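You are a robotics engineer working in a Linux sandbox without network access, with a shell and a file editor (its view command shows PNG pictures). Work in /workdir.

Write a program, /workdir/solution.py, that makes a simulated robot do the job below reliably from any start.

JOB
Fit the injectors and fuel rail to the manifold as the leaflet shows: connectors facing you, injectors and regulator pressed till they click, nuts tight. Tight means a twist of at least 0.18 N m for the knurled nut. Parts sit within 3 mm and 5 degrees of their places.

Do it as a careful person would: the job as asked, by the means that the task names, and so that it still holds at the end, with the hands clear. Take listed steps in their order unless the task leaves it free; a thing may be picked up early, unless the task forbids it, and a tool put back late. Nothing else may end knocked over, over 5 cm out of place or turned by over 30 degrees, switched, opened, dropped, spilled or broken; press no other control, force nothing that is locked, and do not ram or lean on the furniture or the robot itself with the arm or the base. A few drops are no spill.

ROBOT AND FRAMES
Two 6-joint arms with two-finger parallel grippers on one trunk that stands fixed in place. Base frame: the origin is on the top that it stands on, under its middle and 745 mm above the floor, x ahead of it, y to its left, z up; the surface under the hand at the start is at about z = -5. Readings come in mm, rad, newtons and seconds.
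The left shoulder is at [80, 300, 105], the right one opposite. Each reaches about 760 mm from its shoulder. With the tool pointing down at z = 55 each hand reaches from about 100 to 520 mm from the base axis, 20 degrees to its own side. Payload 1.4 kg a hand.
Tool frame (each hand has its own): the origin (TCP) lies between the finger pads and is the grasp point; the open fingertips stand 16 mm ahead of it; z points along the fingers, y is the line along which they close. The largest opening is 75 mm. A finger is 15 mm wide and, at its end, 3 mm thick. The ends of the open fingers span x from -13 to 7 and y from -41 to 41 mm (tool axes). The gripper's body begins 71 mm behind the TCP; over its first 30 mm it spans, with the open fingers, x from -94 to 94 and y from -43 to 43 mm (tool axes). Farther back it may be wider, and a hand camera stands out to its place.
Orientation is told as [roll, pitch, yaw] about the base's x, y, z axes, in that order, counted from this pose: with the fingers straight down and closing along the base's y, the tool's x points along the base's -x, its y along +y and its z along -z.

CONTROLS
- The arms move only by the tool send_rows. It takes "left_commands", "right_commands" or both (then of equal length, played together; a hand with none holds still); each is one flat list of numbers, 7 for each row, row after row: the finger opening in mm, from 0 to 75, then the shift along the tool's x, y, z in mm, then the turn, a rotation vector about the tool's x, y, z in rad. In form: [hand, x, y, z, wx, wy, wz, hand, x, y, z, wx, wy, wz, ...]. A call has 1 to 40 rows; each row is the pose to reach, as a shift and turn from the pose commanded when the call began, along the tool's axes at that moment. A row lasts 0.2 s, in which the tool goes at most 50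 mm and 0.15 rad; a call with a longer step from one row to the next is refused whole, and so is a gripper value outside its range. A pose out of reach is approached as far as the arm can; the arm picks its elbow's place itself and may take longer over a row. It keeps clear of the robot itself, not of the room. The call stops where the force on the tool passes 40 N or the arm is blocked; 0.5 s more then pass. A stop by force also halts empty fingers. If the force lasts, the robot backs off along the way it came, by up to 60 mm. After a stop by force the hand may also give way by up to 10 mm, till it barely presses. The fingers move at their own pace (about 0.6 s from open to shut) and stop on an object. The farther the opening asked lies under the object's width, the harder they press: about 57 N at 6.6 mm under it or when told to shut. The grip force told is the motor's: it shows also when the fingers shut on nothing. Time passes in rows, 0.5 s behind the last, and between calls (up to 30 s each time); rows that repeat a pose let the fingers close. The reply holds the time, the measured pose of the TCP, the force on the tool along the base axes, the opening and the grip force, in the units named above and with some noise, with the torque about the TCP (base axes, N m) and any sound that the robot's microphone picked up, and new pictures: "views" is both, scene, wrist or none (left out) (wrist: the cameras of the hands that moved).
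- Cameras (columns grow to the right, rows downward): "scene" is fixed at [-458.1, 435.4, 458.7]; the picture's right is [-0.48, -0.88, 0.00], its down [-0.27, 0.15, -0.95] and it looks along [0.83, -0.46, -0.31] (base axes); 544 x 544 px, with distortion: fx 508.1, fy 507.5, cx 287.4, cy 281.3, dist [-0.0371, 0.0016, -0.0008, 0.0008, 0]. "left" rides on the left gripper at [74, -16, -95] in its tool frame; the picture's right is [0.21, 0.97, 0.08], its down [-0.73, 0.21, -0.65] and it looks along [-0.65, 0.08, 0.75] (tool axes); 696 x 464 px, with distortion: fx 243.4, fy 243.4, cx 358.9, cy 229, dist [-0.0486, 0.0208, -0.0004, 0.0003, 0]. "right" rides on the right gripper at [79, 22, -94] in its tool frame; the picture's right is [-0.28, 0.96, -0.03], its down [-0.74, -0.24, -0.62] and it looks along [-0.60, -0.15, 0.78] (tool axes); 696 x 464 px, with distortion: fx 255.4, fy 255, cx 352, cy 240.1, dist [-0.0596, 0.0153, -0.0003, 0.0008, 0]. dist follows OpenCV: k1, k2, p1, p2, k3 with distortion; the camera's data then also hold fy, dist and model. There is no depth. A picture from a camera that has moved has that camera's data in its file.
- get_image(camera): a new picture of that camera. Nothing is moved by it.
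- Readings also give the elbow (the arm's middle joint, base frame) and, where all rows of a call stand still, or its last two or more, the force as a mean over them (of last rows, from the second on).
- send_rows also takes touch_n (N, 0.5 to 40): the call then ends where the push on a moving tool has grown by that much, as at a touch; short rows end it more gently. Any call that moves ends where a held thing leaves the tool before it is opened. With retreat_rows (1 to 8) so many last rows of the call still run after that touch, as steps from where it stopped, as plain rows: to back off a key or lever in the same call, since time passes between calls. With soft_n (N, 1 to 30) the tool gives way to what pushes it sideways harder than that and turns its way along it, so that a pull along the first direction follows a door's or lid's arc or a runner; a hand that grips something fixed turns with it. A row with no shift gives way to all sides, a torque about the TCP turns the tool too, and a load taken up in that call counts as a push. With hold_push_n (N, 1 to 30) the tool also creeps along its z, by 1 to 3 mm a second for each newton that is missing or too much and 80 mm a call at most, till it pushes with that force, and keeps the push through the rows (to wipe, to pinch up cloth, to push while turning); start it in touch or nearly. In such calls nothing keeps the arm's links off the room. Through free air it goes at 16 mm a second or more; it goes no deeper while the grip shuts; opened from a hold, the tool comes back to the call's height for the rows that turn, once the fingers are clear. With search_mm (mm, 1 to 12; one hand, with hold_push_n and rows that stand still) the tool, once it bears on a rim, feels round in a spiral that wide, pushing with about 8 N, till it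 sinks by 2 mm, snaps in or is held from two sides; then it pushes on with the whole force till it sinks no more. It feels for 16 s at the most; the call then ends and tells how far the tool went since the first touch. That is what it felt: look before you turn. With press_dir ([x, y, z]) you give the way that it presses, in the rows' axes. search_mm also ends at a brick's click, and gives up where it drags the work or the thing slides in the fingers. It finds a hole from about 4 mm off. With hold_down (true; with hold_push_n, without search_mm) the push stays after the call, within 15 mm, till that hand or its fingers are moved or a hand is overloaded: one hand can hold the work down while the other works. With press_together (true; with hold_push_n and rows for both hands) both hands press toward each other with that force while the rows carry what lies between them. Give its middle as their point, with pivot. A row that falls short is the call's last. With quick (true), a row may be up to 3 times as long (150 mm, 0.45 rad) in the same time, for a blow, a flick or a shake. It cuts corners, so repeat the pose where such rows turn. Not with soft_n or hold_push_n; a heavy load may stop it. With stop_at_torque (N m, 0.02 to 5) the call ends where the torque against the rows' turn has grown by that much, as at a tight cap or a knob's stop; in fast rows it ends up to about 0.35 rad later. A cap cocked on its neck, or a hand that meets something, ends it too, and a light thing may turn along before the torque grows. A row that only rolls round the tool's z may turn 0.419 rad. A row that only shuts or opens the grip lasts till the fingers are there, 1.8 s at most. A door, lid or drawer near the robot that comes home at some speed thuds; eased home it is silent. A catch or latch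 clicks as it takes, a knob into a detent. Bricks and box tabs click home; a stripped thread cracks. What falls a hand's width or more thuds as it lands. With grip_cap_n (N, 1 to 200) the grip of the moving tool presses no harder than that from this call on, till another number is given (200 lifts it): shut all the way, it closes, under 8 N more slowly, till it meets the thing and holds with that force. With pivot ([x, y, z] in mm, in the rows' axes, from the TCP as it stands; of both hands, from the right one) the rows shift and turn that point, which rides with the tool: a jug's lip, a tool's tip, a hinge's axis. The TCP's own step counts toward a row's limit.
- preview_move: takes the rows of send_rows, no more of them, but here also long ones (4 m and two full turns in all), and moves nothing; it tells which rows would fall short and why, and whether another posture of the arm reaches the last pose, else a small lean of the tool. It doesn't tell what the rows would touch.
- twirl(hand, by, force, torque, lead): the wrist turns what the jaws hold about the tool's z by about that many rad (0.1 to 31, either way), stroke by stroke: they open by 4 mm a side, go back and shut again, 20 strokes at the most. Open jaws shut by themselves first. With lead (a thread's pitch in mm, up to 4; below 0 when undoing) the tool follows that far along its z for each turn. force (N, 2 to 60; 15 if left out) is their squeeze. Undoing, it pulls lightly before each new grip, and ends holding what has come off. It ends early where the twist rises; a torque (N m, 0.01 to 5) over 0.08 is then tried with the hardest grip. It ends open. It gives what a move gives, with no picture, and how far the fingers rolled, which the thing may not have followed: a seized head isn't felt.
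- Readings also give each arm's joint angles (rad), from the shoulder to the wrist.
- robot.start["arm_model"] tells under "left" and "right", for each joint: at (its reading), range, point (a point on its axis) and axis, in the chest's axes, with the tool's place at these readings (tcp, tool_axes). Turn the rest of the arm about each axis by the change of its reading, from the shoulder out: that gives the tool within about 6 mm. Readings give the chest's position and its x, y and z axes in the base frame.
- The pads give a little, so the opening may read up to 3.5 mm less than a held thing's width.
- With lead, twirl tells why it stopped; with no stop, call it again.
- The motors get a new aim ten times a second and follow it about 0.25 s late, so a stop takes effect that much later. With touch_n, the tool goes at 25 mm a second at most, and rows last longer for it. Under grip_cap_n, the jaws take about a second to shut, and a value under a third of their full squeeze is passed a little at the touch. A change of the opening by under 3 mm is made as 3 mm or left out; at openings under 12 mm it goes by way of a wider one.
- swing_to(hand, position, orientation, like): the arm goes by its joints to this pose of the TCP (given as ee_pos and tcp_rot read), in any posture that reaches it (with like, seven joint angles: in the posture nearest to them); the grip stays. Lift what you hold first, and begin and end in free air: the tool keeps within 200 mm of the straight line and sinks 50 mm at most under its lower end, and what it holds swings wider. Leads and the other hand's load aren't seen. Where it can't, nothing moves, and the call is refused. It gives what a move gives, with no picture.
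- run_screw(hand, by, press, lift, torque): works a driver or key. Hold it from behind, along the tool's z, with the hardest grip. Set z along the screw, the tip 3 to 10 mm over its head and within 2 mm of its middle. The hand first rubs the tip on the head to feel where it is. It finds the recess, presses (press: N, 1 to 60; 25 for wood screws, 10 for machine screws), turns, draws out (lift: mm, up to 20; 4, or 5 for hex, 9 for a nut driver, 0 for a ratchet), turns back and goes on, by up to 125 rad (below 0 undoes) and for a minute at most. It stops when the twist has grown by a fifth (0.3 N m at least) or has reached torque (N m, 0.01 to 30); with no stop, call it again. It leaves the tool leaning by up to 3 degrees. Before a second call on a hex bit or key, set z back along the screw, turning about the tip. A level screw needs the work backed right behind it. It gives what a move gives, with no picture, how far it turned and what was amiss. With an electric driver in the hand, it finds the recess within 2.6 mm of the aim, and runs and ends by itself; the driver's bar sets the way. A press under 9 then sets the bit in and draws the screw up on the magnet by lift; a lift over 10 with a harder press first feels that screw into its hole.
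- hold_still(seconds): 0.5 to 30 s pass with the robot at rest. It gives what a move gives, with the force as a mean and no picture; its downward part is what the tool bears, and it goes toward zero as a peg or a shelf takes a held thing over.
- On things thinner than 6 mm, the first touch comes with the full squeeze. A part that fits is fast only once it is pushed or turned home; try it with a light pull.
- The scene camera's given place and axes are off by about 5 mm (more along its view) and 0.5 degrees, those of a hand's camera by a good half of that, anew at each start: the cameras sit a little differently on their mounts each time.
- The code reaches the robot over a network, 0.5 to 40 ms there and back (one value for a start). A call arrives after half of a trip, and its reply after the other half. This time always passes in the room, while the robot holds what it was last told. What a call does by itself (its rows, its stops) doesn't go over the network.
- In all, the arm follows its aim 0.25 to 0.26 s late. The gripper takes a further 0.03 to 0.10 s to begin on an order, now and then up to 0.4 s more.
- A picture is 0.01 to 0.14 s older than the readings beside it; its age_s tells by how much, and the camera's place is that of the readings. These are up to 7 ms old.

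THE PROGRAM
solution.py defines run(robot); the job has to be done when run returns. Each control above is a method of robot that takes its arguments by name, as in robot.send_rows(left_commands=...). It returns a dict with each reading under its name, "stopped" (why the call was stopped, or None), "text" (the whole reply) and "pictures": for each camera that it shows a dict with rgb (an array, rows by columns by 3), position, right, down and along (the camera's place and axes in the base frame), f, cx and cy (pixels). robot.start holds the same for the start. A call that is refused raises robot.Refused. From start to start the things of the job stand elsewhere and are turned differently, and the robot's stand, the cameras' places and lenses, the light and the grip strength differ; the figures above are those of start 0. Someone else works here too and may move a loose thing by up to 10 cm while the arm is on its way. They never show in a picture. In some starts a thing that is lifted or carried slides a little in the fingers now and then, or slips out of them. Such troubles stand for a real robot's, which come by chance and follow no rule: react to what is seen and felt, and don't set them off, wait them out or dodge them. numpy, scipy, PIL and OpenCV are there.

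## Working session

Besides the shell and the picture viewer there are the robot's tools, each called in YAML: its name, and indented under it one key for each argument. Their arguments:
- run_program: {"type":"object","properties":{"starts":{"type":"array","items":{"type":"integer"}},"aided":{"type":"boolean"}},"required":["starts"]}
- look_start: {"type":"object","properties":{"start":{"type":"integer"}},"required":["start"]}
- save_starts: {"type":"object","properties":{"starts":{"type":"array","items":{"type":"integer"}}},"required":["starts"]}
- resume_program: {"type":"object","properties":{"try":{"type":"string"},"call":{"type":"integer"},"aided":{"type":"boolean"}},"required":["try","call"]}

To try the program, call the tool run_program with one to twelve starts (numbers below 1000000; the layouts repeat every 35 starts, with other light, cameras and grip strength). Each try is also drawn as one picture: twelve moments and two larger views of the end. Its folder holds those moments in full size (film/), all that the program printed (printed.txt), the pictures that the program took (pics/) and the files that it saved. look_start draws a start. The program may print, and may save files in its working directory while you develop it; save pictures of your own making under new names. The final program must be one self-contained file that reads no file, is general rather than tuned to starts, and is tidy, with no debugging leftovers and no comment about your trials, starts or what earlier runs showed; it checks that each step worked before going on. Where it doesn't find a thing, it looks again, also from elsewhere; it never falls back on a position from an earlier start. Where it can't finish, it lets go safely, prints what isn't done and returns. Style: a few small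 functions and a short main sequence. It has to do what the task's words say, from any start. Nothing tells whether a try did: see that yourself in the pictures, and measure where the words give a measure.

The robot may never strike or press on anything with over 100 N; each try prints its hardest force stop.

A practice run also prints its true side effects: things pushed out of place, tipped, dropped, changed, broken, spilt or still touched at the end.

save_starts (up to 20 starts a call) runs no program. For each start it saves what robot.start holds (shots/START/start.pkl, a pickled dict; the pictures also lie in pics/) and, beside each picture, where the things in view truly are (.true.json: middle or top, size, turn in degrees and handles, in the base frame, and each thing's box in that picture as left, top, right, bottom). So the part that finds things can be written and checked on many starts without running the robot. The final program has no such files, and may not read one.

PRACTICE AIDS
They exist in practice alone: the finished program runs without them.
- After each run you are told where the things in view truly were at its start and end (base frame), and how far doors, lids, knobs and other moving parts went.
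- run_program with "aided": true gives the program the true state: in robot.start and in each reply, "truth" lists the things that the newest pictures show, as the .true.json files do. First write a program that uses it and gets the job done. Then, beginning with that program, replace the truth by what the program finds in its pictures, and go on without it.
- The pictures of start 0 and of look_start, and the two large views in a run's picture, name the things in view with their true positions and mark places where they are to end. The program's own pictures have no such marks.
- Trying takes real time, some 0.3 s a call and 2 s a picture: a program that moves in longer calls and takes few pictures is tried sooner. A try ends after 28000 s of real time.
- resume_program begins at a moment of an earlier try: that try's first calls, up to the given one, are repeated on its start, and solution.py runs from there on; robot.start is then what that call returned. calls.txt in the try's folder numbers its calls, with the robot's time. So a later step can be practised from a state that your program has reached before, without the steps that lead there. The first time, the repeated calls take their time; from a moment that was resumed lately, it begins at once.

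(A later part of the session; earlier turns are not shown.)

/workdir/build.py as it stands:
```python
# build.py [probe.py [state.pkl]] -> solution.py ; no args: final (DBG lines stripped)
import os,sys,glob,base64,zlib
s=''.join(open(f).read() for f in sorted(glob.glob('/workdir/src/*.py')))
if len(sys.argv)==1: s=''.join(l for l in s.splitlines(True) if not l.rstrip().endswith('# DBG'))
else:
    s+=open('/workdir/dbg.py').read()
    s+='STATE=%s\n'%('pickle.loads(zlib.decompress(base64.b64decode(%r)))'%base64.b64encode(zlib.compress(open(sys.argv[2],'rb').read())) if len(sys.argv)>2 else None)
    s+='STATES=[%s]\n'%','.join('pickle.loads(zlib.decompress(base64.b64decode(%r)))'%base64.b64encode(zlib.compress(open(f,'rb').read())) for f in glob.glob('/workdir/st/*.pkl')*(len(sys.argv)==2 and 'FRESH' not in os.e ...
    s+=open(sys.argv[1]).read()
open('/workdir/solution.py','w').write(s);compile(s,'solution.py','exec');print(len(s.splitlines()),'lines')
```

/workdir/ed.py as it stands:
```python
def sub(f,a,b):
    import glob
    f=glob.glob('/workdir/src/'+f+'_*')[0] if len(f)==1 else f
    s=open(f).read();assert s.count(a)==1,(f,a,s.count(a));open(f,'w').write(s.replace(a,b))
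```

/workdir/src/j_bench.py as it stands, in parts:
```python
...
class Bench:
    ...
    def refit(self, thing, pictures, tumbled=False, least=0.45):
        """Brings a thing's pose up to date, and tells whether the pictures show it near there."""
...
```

```bash
cd /workdir && cat src/j_bench.py && cat ed.py pf.py dbg.py
```

```text
# ---------------------------------------------------------------- what stands where

class Thing:
    def __init__(self, kind, t):
        self.kind, self.pose, self.mishaps = kind, t, 0
        self.fitted = self.fast = self.hemmed = False
        if kind.name in ("seal", "spacer") and t[2, 2] < 0:
            self.pose = t @ pose(kind.skin.max(0) * Z, DOWN)

    @property
    def shape(self):
        return self.kind.shape.moved(self.pose)

    @property
    def middle(self):
        return apply(self.pose, [self.kind.middle])[0]


def align(picture, shape, t, screens, swing):
    """Corrects a picture's pose, and for now its arm's, by where it shows a shape whose pose is known."""
    arm, doubt = picture.arm, picture.arm.doubt(picture.motors)
    twists = leeway(t, 1.5 + doubt, swing, picture.tool[:3, 3])
    seen, support, _ = fit(shape, t, [picture], twists, screens, 60 + int(60 * doubt), 12 + 3 * doubt)
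    log('    register', arm.name, '%.2f' % support, twist_between(picture.tool, t @ inverse(seen) @ picture.tool) * [1, 1, 1, 1e3, 1e3, 1e3], 'doubt %.1f' % doubt)  # DBG
    if support > 0.25:
        arm.trim = t @ inverse(seen) @ arm.trim
        picture.locate()
    return picture


class Bench:
    """The arms, and all that is known of the things round them."""

    def __init__(self, arms):
        self.arms, self.things, self.latest = arms, [], None
        for arm in arms:
            lift_clear(arm)
        for variety in 0, 0.08, 0.12:
            pictures = survey(arms, variety)
            points = calibrate(arms, pictures)
            self.manifold, support, self.scale = find_manifold(pictures)
            log('manifold', support, self.scale)  # DBG
            if support > 0.36 - variety:
                break
        else:
            raise Mishap("the manifold was not found")
        balance_colours(arms, pictures, self.manifold, self.scale)
        self.kinds, self.block = make_kinds(self.scale), MANIFOLD.moved(scale=self.scale)
        self.fixed = [self.block.moved(self.manifold), find_leaflet(pictures, points, self.manifold), find_neighbours(pictures), TRUNK]
        self.take_stock(pictures)
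        for p in pictures: keep(p, 'cal')  # DBG
        if len(self.things) < sum(kind.count for kind in self.kinds.values()):
            self.search()

    def site(self, at, z):
        """The pose at a place of the manifold's drawing."""
        return self.manifold @ pose(self.scale * np.array([*at, z]))

    def other(self, arm):
        return self.arms[arm is self.arms[0]]

    def screens(self, *but):
        held = [arm.part for arm in self.arms]
        return self.fixed + [thing.shape for thing in self.things if thing not in [*but, *held]]

    def solid(self, arm, *but):
        """All that an arm has to keep clear of."""
        return sum(self.screens(*but), arm_shape(self.other(arm), self.other(arm).joints))

    def take_stock(self, pictures, near=None):
        """Looks for the things that are missing: first for clear sightings, then for fainter and tumbled ones."""
        for least, tumbled in [(0.8, False), (0.8, True), (0.68, False), (0.68, True)] + [(0.6, False), (0.6, True)] * (near is None):
            for kind in self.kinds.values():
                known = [thing.pose for thing in self.things if thing.kind is kind]
                if not known and kind.name == "rail":
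                    t, support = (find_toppled_rail if tumbled else find_rail)(kind, pictures, self.scale, self.screens())
                    self.things += [Thing(kind, t)] if support > least * kind.support else []
                elif len(known) < kind.count:
                    self.things += [Thing(kind, t) for t in sightings(kind, pictures, self.screens(), known, least, tumbled, near)]
        tint_layer.cache_clear()
        log('stock', *[f'{t.kind.name}{t.middle.round()}' for t in self.things])  # DBG

    def travel(self, arm, goal, opening=None):
        """Takes an arm and its load to a posture, round whatever is in the way."""
        arm.trim, arm.bias = np.eye(4), np.zeros(6)
        arm.recall_aim()
        load = apply(arm.grip, arm.part.kind.shape.skin(7)) if arm.part else np.zeros((0, 3))
        postures = route(arm, goal, arm.width, self.solid(arm), load)
        log('  travel', arm.name, len(postures), goal)  # DBG
        arm.glide(arm.aim_for(arm.motors_for(postures)), speed=30 if arm.part else 40, rest=1)
        if opening and abs(opening - arm.width) > 2:
            arm.play([arm.aim], opening)

    def park(self, arm):
        """Takes an arm out of the way; if the other one bars that and is empty, it goes first."""
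        for mover in (arm, self.other(arm), arm):
            if norm((arm.aim - PARK) * LEVERS) > 30 and not mover.part:
                with contextlib.suppress(Mishap):
                    self.travel(mover, mover.true_joints(PARK, 0))

    def approach(self, arm, tool, lift, opening=None):
        """Takes a hand to so far above a pose."""
        self.park(self.other(arm))
        self.latest = arm, arm.joints_for(tool)
        self.travel(arm, arm.joints_for(arm.within_reach(shifted(tool, lift * Z))), opening)

    def view(self, arms, points, thing=None, other_eyes=()):
        """Has the arms in turn take pictures of the points, each from another side; of a thing's, with the manifold in view."""
        pictures, landmarks = [], apply(self.manifold, self.scale * np.c_[PORTS + STUDS, [0] * 6]) if thing else points
        for arm in arms:
            goal = viewpoint(arm, points, landmarks, self.solid(arm), self.solid(arm, thing), [*other_eyes, *(p.eye for p in pictures)])
            with contextlib.suppress(Mishap):
                self.travel(arm, goal, 1)
                pictures.append(arm.look())
        return pictures

    def register(self, picture):
        """Aligns a picture by the manifold."""
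        other = self.other(picture.arm)
        rails = [thing for thing in self.things if thing.fitted and thing.kind.name == "rail"]
        shape = sum((rail.kind.shape.moved(pose(RAIL_HEIGHT * self.scale * Z)) for rail in rails), self.block)
        screens = self.screens(*rails)[len(self.fixed):] + [arm_shape(other, other.joints)]
        return align(picture, shape, self.manifold, screens, 0.005)

    def refit(self, thing, pictures, tumbled=False, least=0.45):
        """Brings a thing's pose up to date, and tells whether the pictures show it near there."""
        screens = self.screens(thing)
        t, support, _ = fit(thing.kind.shape, thing.pose, pictures, thing.kind.leeway(thing.pose, 2, tumbled), screens, 40, 12)
        worth, t = right_way_round(thing.kind, t, support, pictures, screens, tumbled)
        log('    refit', thing.kind.name, '%.2f %.2f' % (support, worth), twist_between(thing.pose, t) * [1, 1, 1, 57, 57, 57])  # DBG
        snap('refit', thing.kind, t, pictures, screens)  # DBG
        if worth > least:
            thing.pose = t
        return worth > least

    def search(self, near=None):
        """Looks from above for things that are missing: round a place, or all over the bench."""
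        everywhere, pictures = [[x, y, 0] for y in range(490, -500, -140) for x in range(90, 700, 140)], []
        for spot in everywhere if near is None else near * [1, 1, 0] + np.vstack([0 * Z, 110 * circle(7)]):
            arm = self.arms[int((spot if near is None else near)[1] < 0)]
            self.park(self.other(arm))
            pictures += self.view([arm], spot + 150 * circle(12), other_eyes=spot + circle(3))
        pickle.dump((near, [pack(p) for p in pictures]), open('s/%04d_search.pkl' % CALLS[0], 'wb'))  # DBG
        if pictures:
            self.take_stock(pictures, near)
        return pictures

    def loose(self, name):
        """The things of a kind that are not fitted yet; if none is known, the whole bench is searched."""
        for _ in range(3):
            things = [thing for thing in self.things if thing.kind.name == name and not thing.fitted]
            if things:
                return things
            self.search()
        raise Mishap(f"no {name} was found")

    def find_again(self, thing):
        """Looks for a thing round its last place, then right there, and then everywhere."""
        count = len(self.things)
        self.things.remove(thing)
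        views = best_views(self.search(thing.middle), thing.pose, thing.kind.inside, 3, self.screens())
        if len(self.things) < count and views and self.refit(thing, views, tumbled=True, least=0.68):
            self.things.append(thing)
        if len(self.things) < count:
            self.search()
        for found in self.things[count - 1:]:
            if found.kind is thing.kind and norm(found.middle - thing.middle) < 10:
                found.mishaps, found.fast, found.hemmed = thing.mishaps, thing.fast, thing.hemmed
def sub(f,a,b):
    import glob
    f=glob.glob('/workdir/src/'+f+'_*')[0] if len(f)==1 else f
    s=open(f).read();assert s.count(a)==1,(f,a,s.count(a));open(f,'w').write(s.replace(a,b))
def judge(robot,b):
    T={}
    for c in ([-60,60],[-60,-60],[80,0]):
        for a in b.arms:
            b.park(b.other(a));b.view([a],apply(b.site(c,50),60*circle(8)))
            for t in robot.truth: T[(t['name'],*np.round(np.array(t['centre'])/1).tolist())]=t
    for a in b.arms: b.park(a)
    robot.get_image(camera='scene')
    for t in robot.truth: T[(t['name'],*np.round(np.array(t['centre'])/1).tolist())]=t
    pickle.dump((b.scale,list(T.values())),open('truth.pkl','wb'))
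def run(robot):
    robot=Spy(robot);b=None
    try:
        b=begin(robot)
        if CALLS[0]<20 and 'drop_test' in globals(): return drop_test(b)
        for n,sites,f in STEPS:
            for at in sites:
                if not any(t.fitted and t.kind.name==n and offset(b.site(at,0),t.pose)[0]<9 for t in b.things): install(b,n,at,f)
        log('ALLDONE')
    except Exception: log('FAILED',traceback.format_exc()[-500:])
    if b: judge(robot,b)

import pickle,time,os,base64,zlib,traceback
OUT=open('out.txt','w');CALLS=[0,0.0];T0=time.time();NS=[0];os.makedirs('s',exist_ok=True)
import collections
def log(*a): print('%d %.0f'%tuple(CALLS),*a,file=OUT,flush=True)
np.set_printoptions(suppress=True,linewidth=200,precision=2)
def slim(r): return {k:v for k,v in r.items() if k!='pictures'}
def pack(p,tag='',**kw): return dict(tag=tag,hand=p.arm.name,errors=p.arm.errors.copy(),foot=p.arm.foot,told_mount=p.arm.told_mount,gains=getattr(p.arm,'gains',None),jpg=cv2.imencode('.jpg',p.rgb,[1,97,cv2.IMWRITE_JPEG_SAMPLING_FACTOR,cv2.IMWRITE_JPEG_SAMPLING_FACTOR_444])[1],**{k:v for k,v in p.__dict__.items() if k in('opening','lens','distortion','motors','lag','pose','tool','joints')},**kw)
LOG=[]
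def keep(p,tag,**kw): LOG.append(pack(p,tag,**kw));return p
def dump(robot,**kw): pickle.dump((slim(robot.start),LOG,kw),open('log.pkl','wb'))
def vcrop(p,c,size,out=330,up=Z,gain=1.):
    z=unit(c-p.eye);x=unit(np.cross(z,up));y=np.cross(z,x);g=np.linspace(-size/2,size/2,out);U,V=np.meshgrid(g,g)
    uv=p.project(c+U[...,None]*x+V[...,None]*y).astype(np.float32);im=cv2.remap(p.rgb[...,::-1],uv[...,0],uv[...,1],cv2.INTER_CUBIC)
    if gain!=1: im=(255*(im/255.)**(1/gain)).astype(np.uint8)
    def f(P):
        d=np.asarray(P,float)-p.eye;d=d*(norm(c-p.eye)/(d@z))[...,None];return (np.stack([d@x,d@y],-1)/size+.5)*(out-1)
    return im,f
def snap(tag,kind,t,pictures,screens=()):
    ims=[];c=apply(t,[(kind.skin.min(0)+kind.skin.max(0))/2])[0]
    for p in pictures[:4]:
        im,f=vcrop(p,c,2*kind.radius+40,520 if kind.name=='rail' else 260,up=Z+.01*X,gain=1.2)
        for u in f(outline(kind.shape,t,p,screens)[0]): cv2.circle(im,tuple((np.clip(u,-999,999)*16).astype(int)),10,(255,0,255),-1,cv2.LINE_AA,4)
        cv2.putText(im,'%d %s %s'%(CALLS[0],tag,p.arm.name[0]),(3,14),0,.5,(0,255,255),1,cv2.LINE_AA);ims.append(im)
    if ims: cv2.imwrite('s/%04d_%s.jpg'%(CALLS[0],tag),np.hstack(ims))
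    if KEEP: pickle.dump((kind.name,t,[pack(p) for p in pictures]),open('s/%04d_%s.pkl'%(CALLS[0],tag),'wb'))
KEEP=True
STD=('stops so','t:','left_','right_','chest ','left joints','right joints')
class Spy:
    def __init__(s,robot): s.r=robot;s.start=robot.start;s.Refused=robot.Refused;s.truth=[]
    def __getattr__(s,n):
        f=getattr(s.r,n)
        def g(**k):
            try: r=f(**k)
            except s.Refused as e: log('!! refused',n,e);raise
            CALLS[0]+=1;CALLS[1]=r.get('t',CALLS[1]);s.truth=r.get('truth') or s.truth
            x=[l for l in r['text'].split('\n') if l and not l.startswith(STD)]
            if (x or r.get('stopped')) and n!='get_image': log('!!',n,r.get('stopped'),' | '.join(x)[:400])
            return r
        return g
def save_state(b,tag=''):
    S=dict(call=CALLS[0],manifold=b.manifold,scale=b.scale,fixed=[f.solids for f in b.fixed[1:3]],things=[(t.kind.name,{k:v for k,v in t.__dict__.items() if k!='kind'}) for t in b.things],
           arms=[dict({k:v for k,v in a.__dict__.items() if k not in('robot','reply','part')},part=b.things.index(a.part) if a.part else None,reply={k:v for k,v in a.reply.items() if k.startswith(('left_','right_'))}) for a in b.arms])
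    pickle.dump(S,open('s/%04d_state.pkl'%CALLS[0],'wb'));log('== state',tag,'cpu %.0f real %.0f'%(time.process_time(),time.time()-T0))
def load_state(S,robot):
    b=Bench.__new__(Bench);b.manifold,b.scale=S['manifold'],S['scale'];b.kinds=make_kinds(b.scale);b.block=MANIFOLD.moved(scale=b.scale)
    b.fixed=[b.block.moved(b.manifold),*map(Shape,S['fixed']),TRUNK];b.things=[];b.arms=[];b.latest=None;CALLS[0]=S['call']
    for n,d in S['things']: t=Thing(b.kinds[n],d['pose']);t.__dict__.update(d);b.things.append(t)
    for d in S['arms']:
        a=Arm.__new__(Arm);a.shunned=[];a.__dict__.update(d);a.robot=robot;a.part=None if d['part'] is None else b.things[d['part']];b.arms.append(a)
        if robot: a.hear(robot.start)
    return b
def tr(robot,name,near=None):
    L=[t for t in robot.truth if name in t['name']]
    if near is not None: L=sorted(L,key=lambda t:norm(np.array(t['centre'])-near))[:1]
    return [(t['centre'],'tilt',t['tilt'],'yaw',t['yaw'],t['foot_top_z']) for t in L]
def shot(b,tag,c,size=70,arms=None):
    ims=[vcrop(a.look(),c,size,260,up=Z+.01*X,gain=1.2)[0] for a in arms or b.arms];cv2.putText(ims[0],'%d %s'%(CALLS[0],tag),(3,14),0,.5,(0,255,255),1,cv2.LINE_AA);cv2.imwrite('s/%04d_%s.jpg'%(CALLS[0],tag),np.hstack(ims))
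ROBOT=[None]
def begin(robot):
    ROBOT[0]=robot
    if STATE: return load_state(STATE,robot)
    arms=[Arm(robot,n) for n in('left','right')]
    for S in STATES:
        if all(abs(d['told_mount']-a.told_mount).max()<.6 for d,a in zip(S['arms'],arms)):
            for a in arms: a.glide([a.aim-[0,.25,0,0,0,0]],opening=0);a.recall_aim();a.glide([PARK])
            n=CALLS[0];b=load_state(S,robot);CALLS[0]=n
            for a in b.arms: a.hear(arms[1].reply)
            return b
    b=Bench(arms);save_state(b,'survey');dump(robot);LOG.clear();return b
def true(thing,arm=None):
    c=apply(arm.tool@arm.grip,[thing.kind.middle])[0] if arm and arm.part else thing.middle
    return tr(ROBOT[0],dict(injector='orange',rail='fuel',regulator='pressure').get(thing.kind.name,thing.kind.name),c) if ROBOT[0] else ''
```

```bash
cd /workdir && cat src/a_geom.py src/c_arm.py src/i_move.py
```

```text
"""Fits seals, spacers, injectors, fuel rail, nuts and regulator to the manifold.

Lengths are in mm, angles in rad, and poses are 4 x 4 matrices in the base frame.
"""
import collections
import contextlib
import functools
import itertools

import cv2
import numpy as np
from scipy.optimize import least_squares
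from scipy.sparse.csgraph import dijkstra
from scipy.spatial import ConvexHull
from scipy.spatial.transform import Rotation

# ---------------------------------------------------------------- geometry

X, Y, Z = np.eye(3)
DOWN = np.diag([-1.0, 1.0, -1.0])
RANDOM = np.random.default_rng(0)


def norm(v):
    return np.linalg.norm(v, axis=-1)


def unit(v):
    return np.asarray(v, float) / np.maximum(norm(v), 1e-9)[..., None]


def spin(vector):
    """Rotation matrices from rotation vectors."""
    vector = np.asarray(vector, float)
    return Rotation.from_rotvec(vector.reshape(-1, 3)).as_matrix().reshape(vector.shape + (3,))


def about(axis, angle):
    return spin(np.asarray(angle, float)[..., None] * axis)


def rotvec(matrix):
    return Rotation.from_matrix(matrix.reshape(-1, 3, 3)).as_rotvec().reshape(matrix.shape[:-1])


def pose(place=(0, 0, 0), axes=np.eye(3)):
    place = np.asarray(place, float)
    result = np.zeros(np.broadcast_shapes(place.shape[:-1], axes.shape[:-2]) + (4, 4))
    result[..., :3, :3], result[..., :3, 3], result[..., 3, 3] = axes, place, 1
    return result


def inverse(t):
    axes = np.swapaxes(t[..., :3, :3], -1, -2)
    return pose(-(axes @ t[..., :3, 3:])[..., 0], axes)


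def apply(t, points):
    """Points (n x 3) carried by one pose or by each of many."""
    return np.asarray(points, float) @ np.swapaxes(t[..., :3, :3], -1, -2) + t[..., None, :3, 3]


def nudge(t, twist):
    """A pose shifted by twist[:3] and turned about its own origin by twist[3:], both in base axes."""
    twist = np.asarray(twist, float)
    return pose(t[..., :3, 3] + twist[..., :3], spin(twist[..., 3:]) @ t[..., :3, :3])


def shifted(t, shift):
    return pose(t[..., :3, 3] + shift, t[..., :3, :3])


def twist_between(a, b):
    return np.concatenate([b[..., :3, 3] - a[..., :3, 3],
                           rotvec(b[..., :3, :3] @ np.swapaxes(a[..., :3, :3], -1, -2))], -1)


def spacing(poses):
    """How far successive poses lie apart, with a turn counted as the robot's rows count it."""
    steps = twist_between(poses[:-1], poses[1:])
    return np.maximum(norm(steps[:, :3]), 330 * norm(steps[:, 3:]))


# ---------------------------------------------------------------- arms and cameras

STIFFNESS = np.array([80.0, 80, 80, 10, 10, 10])
FRICTION_LAG, LAG_PER_LOAD = np.array([4, 6, 6, 5, 5, 4.5]) / 1000, np.repeat([0.00065, 0.002], 3)
WEIGHTS = {"rail": 3.6, "regulator": 0.8, "injector": 0.3}
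SLACK = np.array([0, 0, 0, 1.2, 1.5, 0]) / 1000
# Joint offsets, play, flex, and twists of the camera's mount and the arm's foot: usual values and how much they vary.
USUAL_ERRORS = np.r_[[0] * 6, np.array([-3, -0.8, -0.5, -0.6, -0.5, -1.3, 0, 1, 0.5, 4, 10, 0]) / 1000, [0] * 12]
ERROR_SPREAD = np.r_[[0.015] * 3, [0.06] * 3, [0.001] * 6, np.array([0, 0.5, 1, 2, 4, 0]) / 1000, [3] * 3, [0.005] * 3,
                     [2] * 3, 0.002, 0.002, 0]


class Mishap(Exception):
    """A step went wrong, and may be tried again."""


class Moved(Mishap):
    """A thing is not where it was."""


class Hemmed(Mishap):
    """A thing lies where no hand can take it."""


def read_tool(reply, name):
    return pose(reply[name + "_ee_pos"], Rotation.from_euler("xyz", reply[name + "_tcp_rot"]).as_matrix() @ DOWN)


def read_camera(shot):
    u, _, v = np.linalg.svd(np.array([shot["right"], shot["down"], shot["along"]], float).T)
    return pose(shot["position"], u @ v)


class Picture:
    """A hand camera's picture, with the state of the arm that took it."""

    def __init__(self, arm, shot):
        self.arm, self.rgb, self.opening = arm, shot["rgb"], arm.width
        self.lens = np.array([[shot["f"], 0, shot["cx"]], [0, shot.get("fy", shot["f"]), shot["cy"]], [0, 0, 1]])
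        self.distortion = np.array(shot.get("dist", np.zeros(5)), float)
        motors = arm.backward(read_camera(shot) @ inverse(arm.told_mount))
        self.motors = motors if abs(motors - arm.motors).max() < 0.02 else arm.motors
        self.lag = arm.aim - self.motors
        self.locate()

    def locate(self):
        self.joints = self.arm.true_joints(self.motors, self.lag)
        self.tool = self.arm.tool_at(self.joints)
        self.pose = self.tool @ self.arm.mount

    @property
    def eye(self):
        return self.pose[:3, 3]

    def project(self, points):
        local = (points - self.eye) @ self.pose[:3, :3]
        x, y = np.moveaxis(np.clip(local[..., :2] / np.maximum(local[..., 2:], 1), -4, 4), -1, 0)
        k1, k2, p1, p2, k3 = self.distortion
        r = np.minimum(x * x + y * y, 3.8)
        gain = 1 + r * (k1 + r * (k2 + r * k3))
        bent = [x * gain + 2 * p1 * x * y + p2 * (r + 2 * x * x), y * gain + p1 * (r + 2 * y * y) + 2 * p2 * x * y]
        return np.stack(bent, -1) * self.lens.diagonal()[:2] + self.lens[:2, 2]

    def sights(self, pixels):
        """Directions of pixels in the camera's axes."""
        flat = cv2.undistortPointsIter(np.asarray(pixels, float).reshape(-1, 1, 2), self.lens, self.distortion,
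                                       None, None, (cv2.TERM_CRITERIA_COUNT, 12, 0))[:, 0]
        return np.c_[flat, np.ones(len(flat))]

    def rays(self, pixels):
        return unit(self.sights(pixels) @ self.pose[:3, :3].T)

    @property
    @functools.lru_cache(maxsize=8)
    def lab(self):
        return cv2.GaussianBlur(cv2.cvtColor(self.rgb.astype(np.float32) / 255, cv2.COLOR_RGB2Lab), (0, 0), 0.5)

    def sample(self, pixels):
        flat = pixels.reshape(len(pixels), -1, 2).astype(np.float32)
        return cv2.remap(self.lab, flat, None, cv2.INTER_CUBIC, borderMode=cv2.BORDER_REPLICATE).reshape(*pixels.shape[:-1], 3)

    def unhidden(self):
        """1 where the picture shows something other than its own hand."""
        mask = np.zeros(self.rgb.shape[:2], np.uint8)
        mask[5:-5, 5:-5] = 1
        for corners in fingers(round(self.opening)).solids + PALM.solids[:1]:
            cv2.fillConvexPoly(mask, cv2.convexHull(self.project(apply(self.tool, corners)).astype(np.int32)), 0)
        return cv2.erode(mask, np.ones((5, 5)))

    def read(self, layer, points):
        """A layer's values where the points show, and zero where they lie outside the picture."""
        pixels = np.where(((points - self.eye) @ self.pose[:3, 2] > 15)[..., None], self.project(points), -9)
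        flat = pixels.reshape(len(pixels), -1, 2).astype(np.float32)
        return cv2.remap(layer, flat, None, cv2.INTER_LINEAR).reshape(points.shape[:-1] + layer.shape[2:])

    def shows(self, points):
        """Which points lie in the picture and not behind its own hand."""
        pixels = self.project(points)
        height, width = self.rgb.shape[:2]
        inside = (pixels > 4).all(-1) & (pixels < [width - 5, height - 5]).all(-1) & ((points - self.eye) @ self.pose[:3, 2] > 15)
        local = apply(inverse(self.tool), np.vstack([self.eye, points[inside]]))
        inside[inside] = ~(fingers(round(self.opening)) + PALM).hides(local[0], local[1:], slack=-1.5)
        return inside


class Arm(Chain):
    """An arm that is driven in true joint angles, which differ from its motors' by self.errors."""

    def __init__(self, robot, name):
        super().__init__(robot.start, name)
        self.robot, self.name = robot, name
        self.opening, self.part, self.grip, self.first_grip, self.shunned = 75.0, None, None, None, []
        self.told_mount = inverse(read_tool(robot.start, name)) @ read_camera(robot.start["pictures"][name])
        self.hear(robot.start)
        self.home, self.aim, self.bias = self.motors, self.motors, np.zeros(6)
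        self.assume(USUAL_ERRORS)

    def assume(self, errors):
        self.errors, self.mount = errors, nudge(self.told_mount, errors[18:24])
        self.foot, self.trim = nudge(pose(self.base), errors[24:]) @ pose(-self.base), np.eye(4)
        self.zeroing = np.r_[(self.forward(self.home) - self.forward(self.home + errors[:6]))[:3, 3], 0, 0, 0]

    def hear(self, reply):
        """Takes the motors' angles from the coarse joint readings and the finer reading of the tool's place."""
        q = np.array(reply[self.name + "_joint angles"])[JOINTS]
        tool, weights = self.forward(q), np.repeat([0.0055, 1], 3)
        slopes = self.jacobian(q, tool[:3, 3]) * weights[:, None]
        misses = twist_between(tool, read_tool(reply, self.name)) * weights
        self.reply, self.motors = reply, q + np.linalg.solve(slopes.T @ slopes + np.eye(6), slopes.T @ misses)

    @property
    def joints(self):
        return self.true_joints(self.motors, self.aim - self.motors)

    @property
    def tool(self):
        return self.tool_at(self.joints)

    @property
    def held(self):
        return self.tool @ self.grip

    @property
    def width(self):
        return self.reply[self.name + "_gripper_width"]

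    def true_joints(self, motors, lag):
        play, flex = self.errors[6:18].reshape(2, 6)
        weight = self.weight(motors)
        return motors + self.offsets(motors) + play * np.tanh(lag / 0.002) + flex * weight + SLACK * np.tanh(weight / 0.05)

    def offsets(self, motors):
        """The joints' offsets, with the shift that makes the tool's place read true in the home posture."""
        shift = np.linalg.inv(self.jacobian(motors, Z) + 1e-9 * np.eye(6)) @ self.zeroing
        return self.errors[:6] + shift / np.maximum(abs(shift).max(-1, keepdims=True) / 0.14, 1)

    def doubt(self, motors):
        """How many mm the tool may be off where the arm is stretched so far that this shift falls short."""
        return norm((self.jacobian(motors, Z) @ (self.offsets(motors) - self.errors[:6])[..., None])[..., 0] - self.zeroing) / 2

    def motors_for(self, q):
        motors = q
        for _ in range(5):
            motors = motors + q - self.true_joints(motors, 0)
        return motors

    def tool_at(self, q):
        return self.trim @ self.foot @ self.forward(q)

    def joints_for(self, tool):
        return self.backward(inverse(self.trim @ self.foot) @ tool)

    def margin(self, q):
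        """Distance to the nearest joint limit; negative where q is out of reach."""
        q = q - self.offsets(q)
        return np.nan_to_num(np.minimum(q - self.limits[:, 0], self.limits[:, 1] - q).min(-1), nan=-1)

    def within_reach(self, tool):
        """A tool pose, leant outward as far as the wrist needs it."""
        tools = tool @ pose(axes=about(Y, np.linspace(0, -0.5, 26)))
        return tools[np.argmax(self.margin(self.joints_for(tools)) > 0.02)]

    def heard_click(self):
        return any(sound in self.reply["text"] for sound in ("snap", "click"))

    def look(self):
        return Picture(self, self.robot.get_image(camera=self.name)["pictures"][self.name])

    def play(self, aims, opening=None, **options):
        """Sends motor angles, one set a row, with more rows between those that lie too far apart."""
        self.opening = self.opening if opening is None else float(np.clip(opening, 0, 75))
        if np.isnan(aims).any():
            raise Mishap("a pose is out of reach")
        aims = np.vstack([self.aim, np.clip(aims, self.limits[:, 0] + 0.004, self.limits[:, 1] - 0.004)])
        counts = 1 + (spacing(self.forward(aims)) / 44).astype(int)
        aims = np.vstack([np.linspace(a, b, count + 1)[1:] for a, b, count in zip(aims, aims[1:], counts)])
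        for first in range(0, len(aims), 40):
            chunk = aims[first:first + 40]
            steps = inverse(self.forward(self.aim)) @ self.forward(chunk)
            rows = np.c_[np.full(len(chunk), self.opening), steps[:, :3, 3], rotvec(steps[:, :3, :3])]
            try:
                self.hear(self.robot.send_rows(**{self.name + "_commands": rows.ravel().tolist()}, **options))
            except self.robot.Refused as refusal:
                raise Mishap(f"the {self.name} arm refused a move") from refusal
            self.aim = chunk[-1]
            self.check()

    def check(self):
        if self.reply["stopped"] or "short" in self.reply["text"]:
            self.aim = self.motors
            raise Mishap(f"the {self.name} arm stopped: {self.reply['stopped'] or 'a row fell short'}")
        if self.part and self.width < 1.5:
            raise Mishap(f"the {self.name} hand has lost its part")

    def glide(self, aims, speed=35.0, rest=0, **options):
        """Moves through motor angles at so many mm a row, easing in and out."""
        corners = np.vstack([self.aim, aims])
        dense = np.vstack([np.linspace(a, b, 12, endpoint=False) for a, b in itertools.pairwise(corners)] + [corners[-1]])
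        way = np.r_[0, np.cumsum(spacing(self.forward(dense)) + 1e-6)]
        count = int(way[-1] / speed + 1.9)
        pace = np.minimum(1, np.minimum(np.arange(count) + 0.6, count - np.arange(count) - 0.5) / 1.3)
        marks = np.cumsum(pace) / pace.sum() * way[-1]
        rows = np.stack([np.interp(np.r_[marks, [way[-1]] * rest], way, column) for column in dense.T], 1)
        self.play(rows, **options)

    def lean(self, force, point):
        """How far the aim has to lie beyond the motors for a point on the tool to push with a force."""
        return force @ self.jacobian(self.joints, point)[:3] / STIFFNESS / 1000

    def aim_for(self, motors):
        """The aim that holds the motors at these angles against the held thing's weight and what else was learnt."""
        if not self.part:
            return motors + self.bias
        middle = (self.forward(motors) @ self.grip @ pose(self.part.kind.middle))[..., :3, 3]
        return motors + self.bias + WEIGHTS.get(self.part.kind.name, 0) * self.jacobian(motors, middle)[..., 2, :] / STIFFNESS / 1000

    def trace(self, *tools, speed=12.0, lean=0.0, **options):
        """Moves straight through tool poses at so many mm a row, leading each joint by its friction."""
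        rows = [self.tool]
        for tool in tools:
            count = int(spacing(np.array([rows[-1], tool]))[0] / speed) + 1
            rows += list(nudge(rows[-1], np.linspace(0, twist_between(rows[-1], tool), count + 1)[1:]))
        wanted = self.motors_for(self.joints_for(np.array(rows)))
        lag = FRICTION_LAG + LAG_PER_LOAD * abs(self.weight(wanted[1:])) - self.errors[6:12]
        lead = lag * np.tanh((np.diff(wanted, axis=0) * (len(rows) - 1) / 0.0012) ** 3)
        self.play(self.aim_for(wanted[1:]) + lead + np.linspace(0, lean + np.zeros(6), len(rows))[1:], **options)

    def learn(self, tool, rate):
        """Shifts later aims by a share of what the arm is off a pose."""
        self.bias = np.clip(self.bias + rate * np.nan_to_num(self.joints_for(tool) - self.joints), -0.04, 0.04)

    def settle(self, tool, tolerance=1.0, point=(0, 0, 12), tries=4, speed=12.0):
        """In free air, brings a point of the tool to within the tolerance of where a pose puts it."""
        for _ in range(tries):
            self.trace(tool, speed=speed)
            miss = apply(self.tool, [point])[0] - apply(tool, [point])[0]
            if norm(miss) < tolerance:
                break
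            self.learn(tool, 0.5)
        log('    settle', self.name, _ + 1, miss, self.bias * 1000)  # DBG
        return norm(miss)

    def rise(self, height):
        """Goes straight up by so much, or as far as the arm can."""
        tools = shifted(self.tool, np.linspace(0, height, 9)[1:, None] * Z)
        tools = tools[self.margin(self.joints_for(tools)) > 0]
        if len(tools):
            self.trace(tools[-1], speed=10)

    def set_jaws(self, opening, force=200):
        """The jaws shake the joints loose, so the aim is first brought back to where the arm is."""
        self.play([self.aim_for(self.motors)])
        self.play([self.aim], opening, grip_cap_n=force)

    def recall_aim(self):
        """In free air, tells the robot the aim outright, as rows only tell changes and their errors add up."""
        t = self.forward(self.aim)
        turn = Rotation.from_matrix(t[:3, :3] @ DOWN).as_euler("xyz")
        with contextlib.suppress(self.robot.Refused):
            self.hear(self.robot.swing_to(hand=self.name, position=t[:3, 3].tolist(), orientation=turn.tolist(),
                                          like=self.reply[self.name + "_joint angles"]))
            self.check()


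# ---------------------------------------------------------------- keeping clear

LEVERS = np.array([400, 450, 400, 230, 180, 130])


@functools.lru_cache(maxsize=None)
def hand_balls(opening):
    """Points on the gripper, each with the room that it needs."""
    coarse, fine = FINGER.skin(9), FINGER.skin(3)
    finger = np.vstack([fine[fine[:, 2] > -10], coarse[coarse[:, 2] <= -10]]) + [0, opening / 2, 0]
    points = np.vstack([finger, finger * [1, -1, 1], PALM.skin(14)])
    return np.c_[points, np.clip(0.05 * (norm(points - 16 * Z) - 20), 0, 5)]


def balls(arm, q, opening, load=np.zeros((0, 3))):
    """Centres and radii of balls that cover a load, the hand, its camera and, last, the arm."""
    tool, joints, axes = arm.links(q)
    camera = np.c_[np.linspace([-20, 0, -125], apply(arm.mount, [-12 * Z])[0], 5), [10, 10, 10, 12, 20]]
    hand = np.vstack([np.c_[load, np.zeros(len(load))], hand_balls(round(opening)), camera])
    shoulder, elbow, wrist, centre = np.moveaxis(joints[..., 1:5, :], -2, 0)
    links = [centre - 58 * arm.side * axes[..., 4, :], wrist, 0.75 * wrist + 0.25 * elbow, 0.45 * wrist + 0.55 * elbow,
             elbow, 0.7 * elbow + 0.3 * shoulder]
    centres = np.concatenate([apply(tool, hand[:, :3]), np.stack(links, -2)], -2)
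    return apply(arm.trim @ arm.foot, centres), np.r_[hand[:, 3], 40, 40, 42, 50, 60, 42]


def arm_shape(arm, q):
    """The room that an arm takes up, with some to spare."""
    centres, radii = balls(arm, q, arm.width)
    ball = np.vstack([circle(8), 0.6 * circle(4) + 0.9 * Z, 0.6 * circle(4) - 0.9 * Z])
    shape = fingers(round(arm.width)) + PALM + (arm.part.kind.shape.moved(arm.grip) if arm.part else Shape())
    return shape.moved(arm.tool_at(q)) + Shape([centre + 1.25 * radius * ball
                                                for centre, radius in [*zip(centres[-11:], radii[-11:]), (arm.base + 10 * X, 66)]])


def clearance(arm, q, opening, solid, load=np.zeros((0, 3)), most=25):
    """For each posture, how far the arm stays from the solid and from its own upper arm, and how far above the bench."""
    centres, radii = balls(arm, q, opening, load)
    gaps = np.concatenate([solid.gap(centres[:, :-11], most + 5), solid.gap(centres[:, -11:], most + 60)], 1) - radii
    shoulder, elbow = np.moveaxis(arm.links(q)[1][:, 1:3, None], 1, 0)
    ahead, way = centres[:, -7::-5] - shoulder, unit(elbow - shoulder)
    own = norm(ahead - np.clip((ahead * way).sum(-1), 0, UPPER_ARM)[..., None] * way) - 53
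    return np.minimum(gaps.min(1), own.min(1)), (centres[..., 2] - radii).min(1)


def route(arm, goal, opening, solid, load):
    """Postures by which the arm gets to a goal, keeping the more clear the farther it is from both ends."""
    ends = np.array([arm.joints, goal])
    if np.isnan(goal).any():
        raise Mishap("a pose is out of reach")
    end_gaps, end_heights = clearance(arm, ends, opening, solid, load)

    def free(q):
        away = np.maximum(norm((q[:, None] - ends) * LEVERS) - 50, 0)
        gaps, heights = clearance(arm, q, opening, solid, load)
        return ((gaps >= np.minimum(22, (np.minimum(0.7 * end_gaps - 0.5, np.minimum(end_gaps - 0.5, 10)) + 0.12 * away).min(1)))
                & (heights >= np.minimum(85, (end_heights - 8 + 0.25 * away).min(1))))

    centres = np.vstack([ends, ends.mean(0)])
    rises = np.zeros((3, 6))
    rises[:, 1:3] = np.linalg.pinv(arm.jacobian(centres, arm.forward(centres)[:, :3, 3])[:, :3, 1:3], rcond=0.08)[..., 2]
    for spread in (0.0004, 0.0015, 0.003):
        nodes = (centres + RANDOM.uniform(20, 260, (25, 3, 1)) * (rises + spread * RANDOM.normal(size=(25, 3, 6)))).reshape(-1, 6)
        nodes = arm.true_joints(np.clip(np.vstack([nodes, PARK]), *(arm.limits + [0.03, -0.03]).T), 0)
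        nodes = np.vstack([ends, nodes[free(nodes)]])
        lengths, tested = norm((nodes[:, None] - nodes) * LEVERS) + 60, set()
        while len(tested) < 150 and (before := dijkstra(lengths, indices=0, return_predecessors=True)[1])[1] >= 0:
            path = [1]
            while path[0]:
                path.insert(0, before[path[0]])
            for a, b in set(itertools.pairwise(path)) - tested:
                tested.add((a, b))
                if not free(np.linspace(nodes[a], nodes[b], int(lengths[a, b] / 16))).all():
                    lengths[a, b] = lengths[b, a] = 0
                    break
            else:
                return nodes[path[1:]]
    raise Mishap(f"the {arm.name} arm finds no free way")


def viewpoint(arm, points, landmarks, solid, screen, other_eyes):
    """A posture from which the arm's camera sees the points well, and the landmarks too, from another side than other eyes."""
    middle, count = points.mean(0), 30000
    ways = unit(RANDOM.normal(size=(count, 3)) * [1, 1, 0.6] + 0.9 * Z)
    distances = RANDOM.uniform(150, 300, count) + 0.3 * norm(points - middle).max()
    right = unit(np.cross(ways, RANDOM.normal(size=(count, 3))))
    axes = np.stack([right, np.cross(right, ways), -ways], -1) @ spin(RANDOM.normal(size=(count, 3)) * [0.12, 0.25, 0] - 0.3 * X)
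    cameras = pose(middle + distances[:, None] * ways, axes)
    q, seen = arm.joints_for(cameras @ inverse(arm.mount)), apply(inverse(cameras), np.vstack([middle, landmarks]))
    outside = ramp((abs(seen[..., :2] / np.maximum(seen[..., 2:], 1) + [0, 0.15]) / [1.3, 0.7]).max(-1), 0.65, 1)
    costs = distances / 120 + norm((q - arm.joints) * LEVERS) / 1200 + 2 * outside[:, 0] + 2 * outside[:, 1:].mean(1) ** (1 if landmarks is points else 2)
    costs += sum(2 * (ways @ unit(eye - middle)) ** 2 for eye in other_eyes) + norm((q[:, None] - SURVEY) * LEVERS).min(1) / 400
    order = np.flatnonzero((arm.margin(q) > 0.05) & (ways[:, 2] > 0.3))
    order, least, best = order[np.argsort(costs[order])][:3000], np.inf, np.full(6, np.nan)
    while len(order) and costs[order[0]] + 0.5 < least:
        batch, order = order[:150], order[150:]
        gaps, heights = clearance(arm, q[batch], arm.width, solid)
        for k in batch[(gaps >= 25) & (heights > 50)][:25]:
            cost = costs[k] + 5 * screen.hides(cameras[k, :3, 3], np.vstack([points, points + 12 * unit(points - middle)])).mean()
            least, best = (cost, q[k]) if cost < least else (least, best)
    return best
```

```bash
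cd /workdir && cat > e.py <<'EOF'
from ed import sub
sub('k','''    if not bench.refit(thing, [picture]) and in_view:''','''    if not bench.refit(thing, [picture], least=0.53 if thing.kind.name == "rail" else 0.45) and in_view:''')
sub('k','''arm.width - grips.widths[hold] < 3:''','''arm.width - grips.widths[hold] < (3.4 if thing.kind.name == "rail" else 3):''')
EOF
PYTHONPATH=. python3 e.py; grep -h "grip rail" runs/04[234]_*/out.txt | awk '{print $6-$8}' | sort -n | tr '\n' ' '; echo; cat mis lg; FRESH=1 python3 build.py pf.py; cp -r src v/src_045; df -h /workdir | tail -1; free -m
```

```text
0.1 1.9 1.9 2.1 2.1 2.1 2.1 2.1 2.1 2.2 2.2 2.2 2.2 2.2 2.2 2.3 2.3 2.3 2.3 2.3 2.3 2.4 2.4 2.4 2.4 2.4 2.4 2.5 2.5 2.5 2.5 3.2 
#!/bin/bash
for d in runs/$1_*; do echo "== $d"; grep -h "MISHAP" $d/out.txt | sed -E "s/^([0-9]+) [0-9]+ MISHAP /\1 /; s/\[\(\[.*//; s/the (left|right) arm stopped: (stopped)?( in row [0-9]+)?//; s/\(the readings.*measured one//; s/; the commanded.*measured one//; s/'//g; s/, (trace|glide), play, check//; s/set_in, bring, //; s/the force on the tool passed its limit at/force/; s/the held thing left the tool/SLIP/" | cut -c1-100 | head -${N:-10}; done
#!/bin/bash
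grep -v 'None stops so far' runs/$1/out.txt | awk -v a=${A:-0} '$1+0>=a || $1+0==0' | grep -E "${2:-MISHAP|!!|Error|Mishap}" | sed -E "s/'//g; s/\.0\b//g; s/ +/ /g; s/\[ /[/g; s/,//g; s/\(the readings.*//; s/; the commanded.*//" | cut -c1-${W:-170} | head -n ${N:-30}
2061 lines
/dev/vda        252G   14G   68G  17% /
               total        used        free      shared  buff/cache   available
Mem:            3984         405        3537          13         326        3579
Swap:              0           0           0
```

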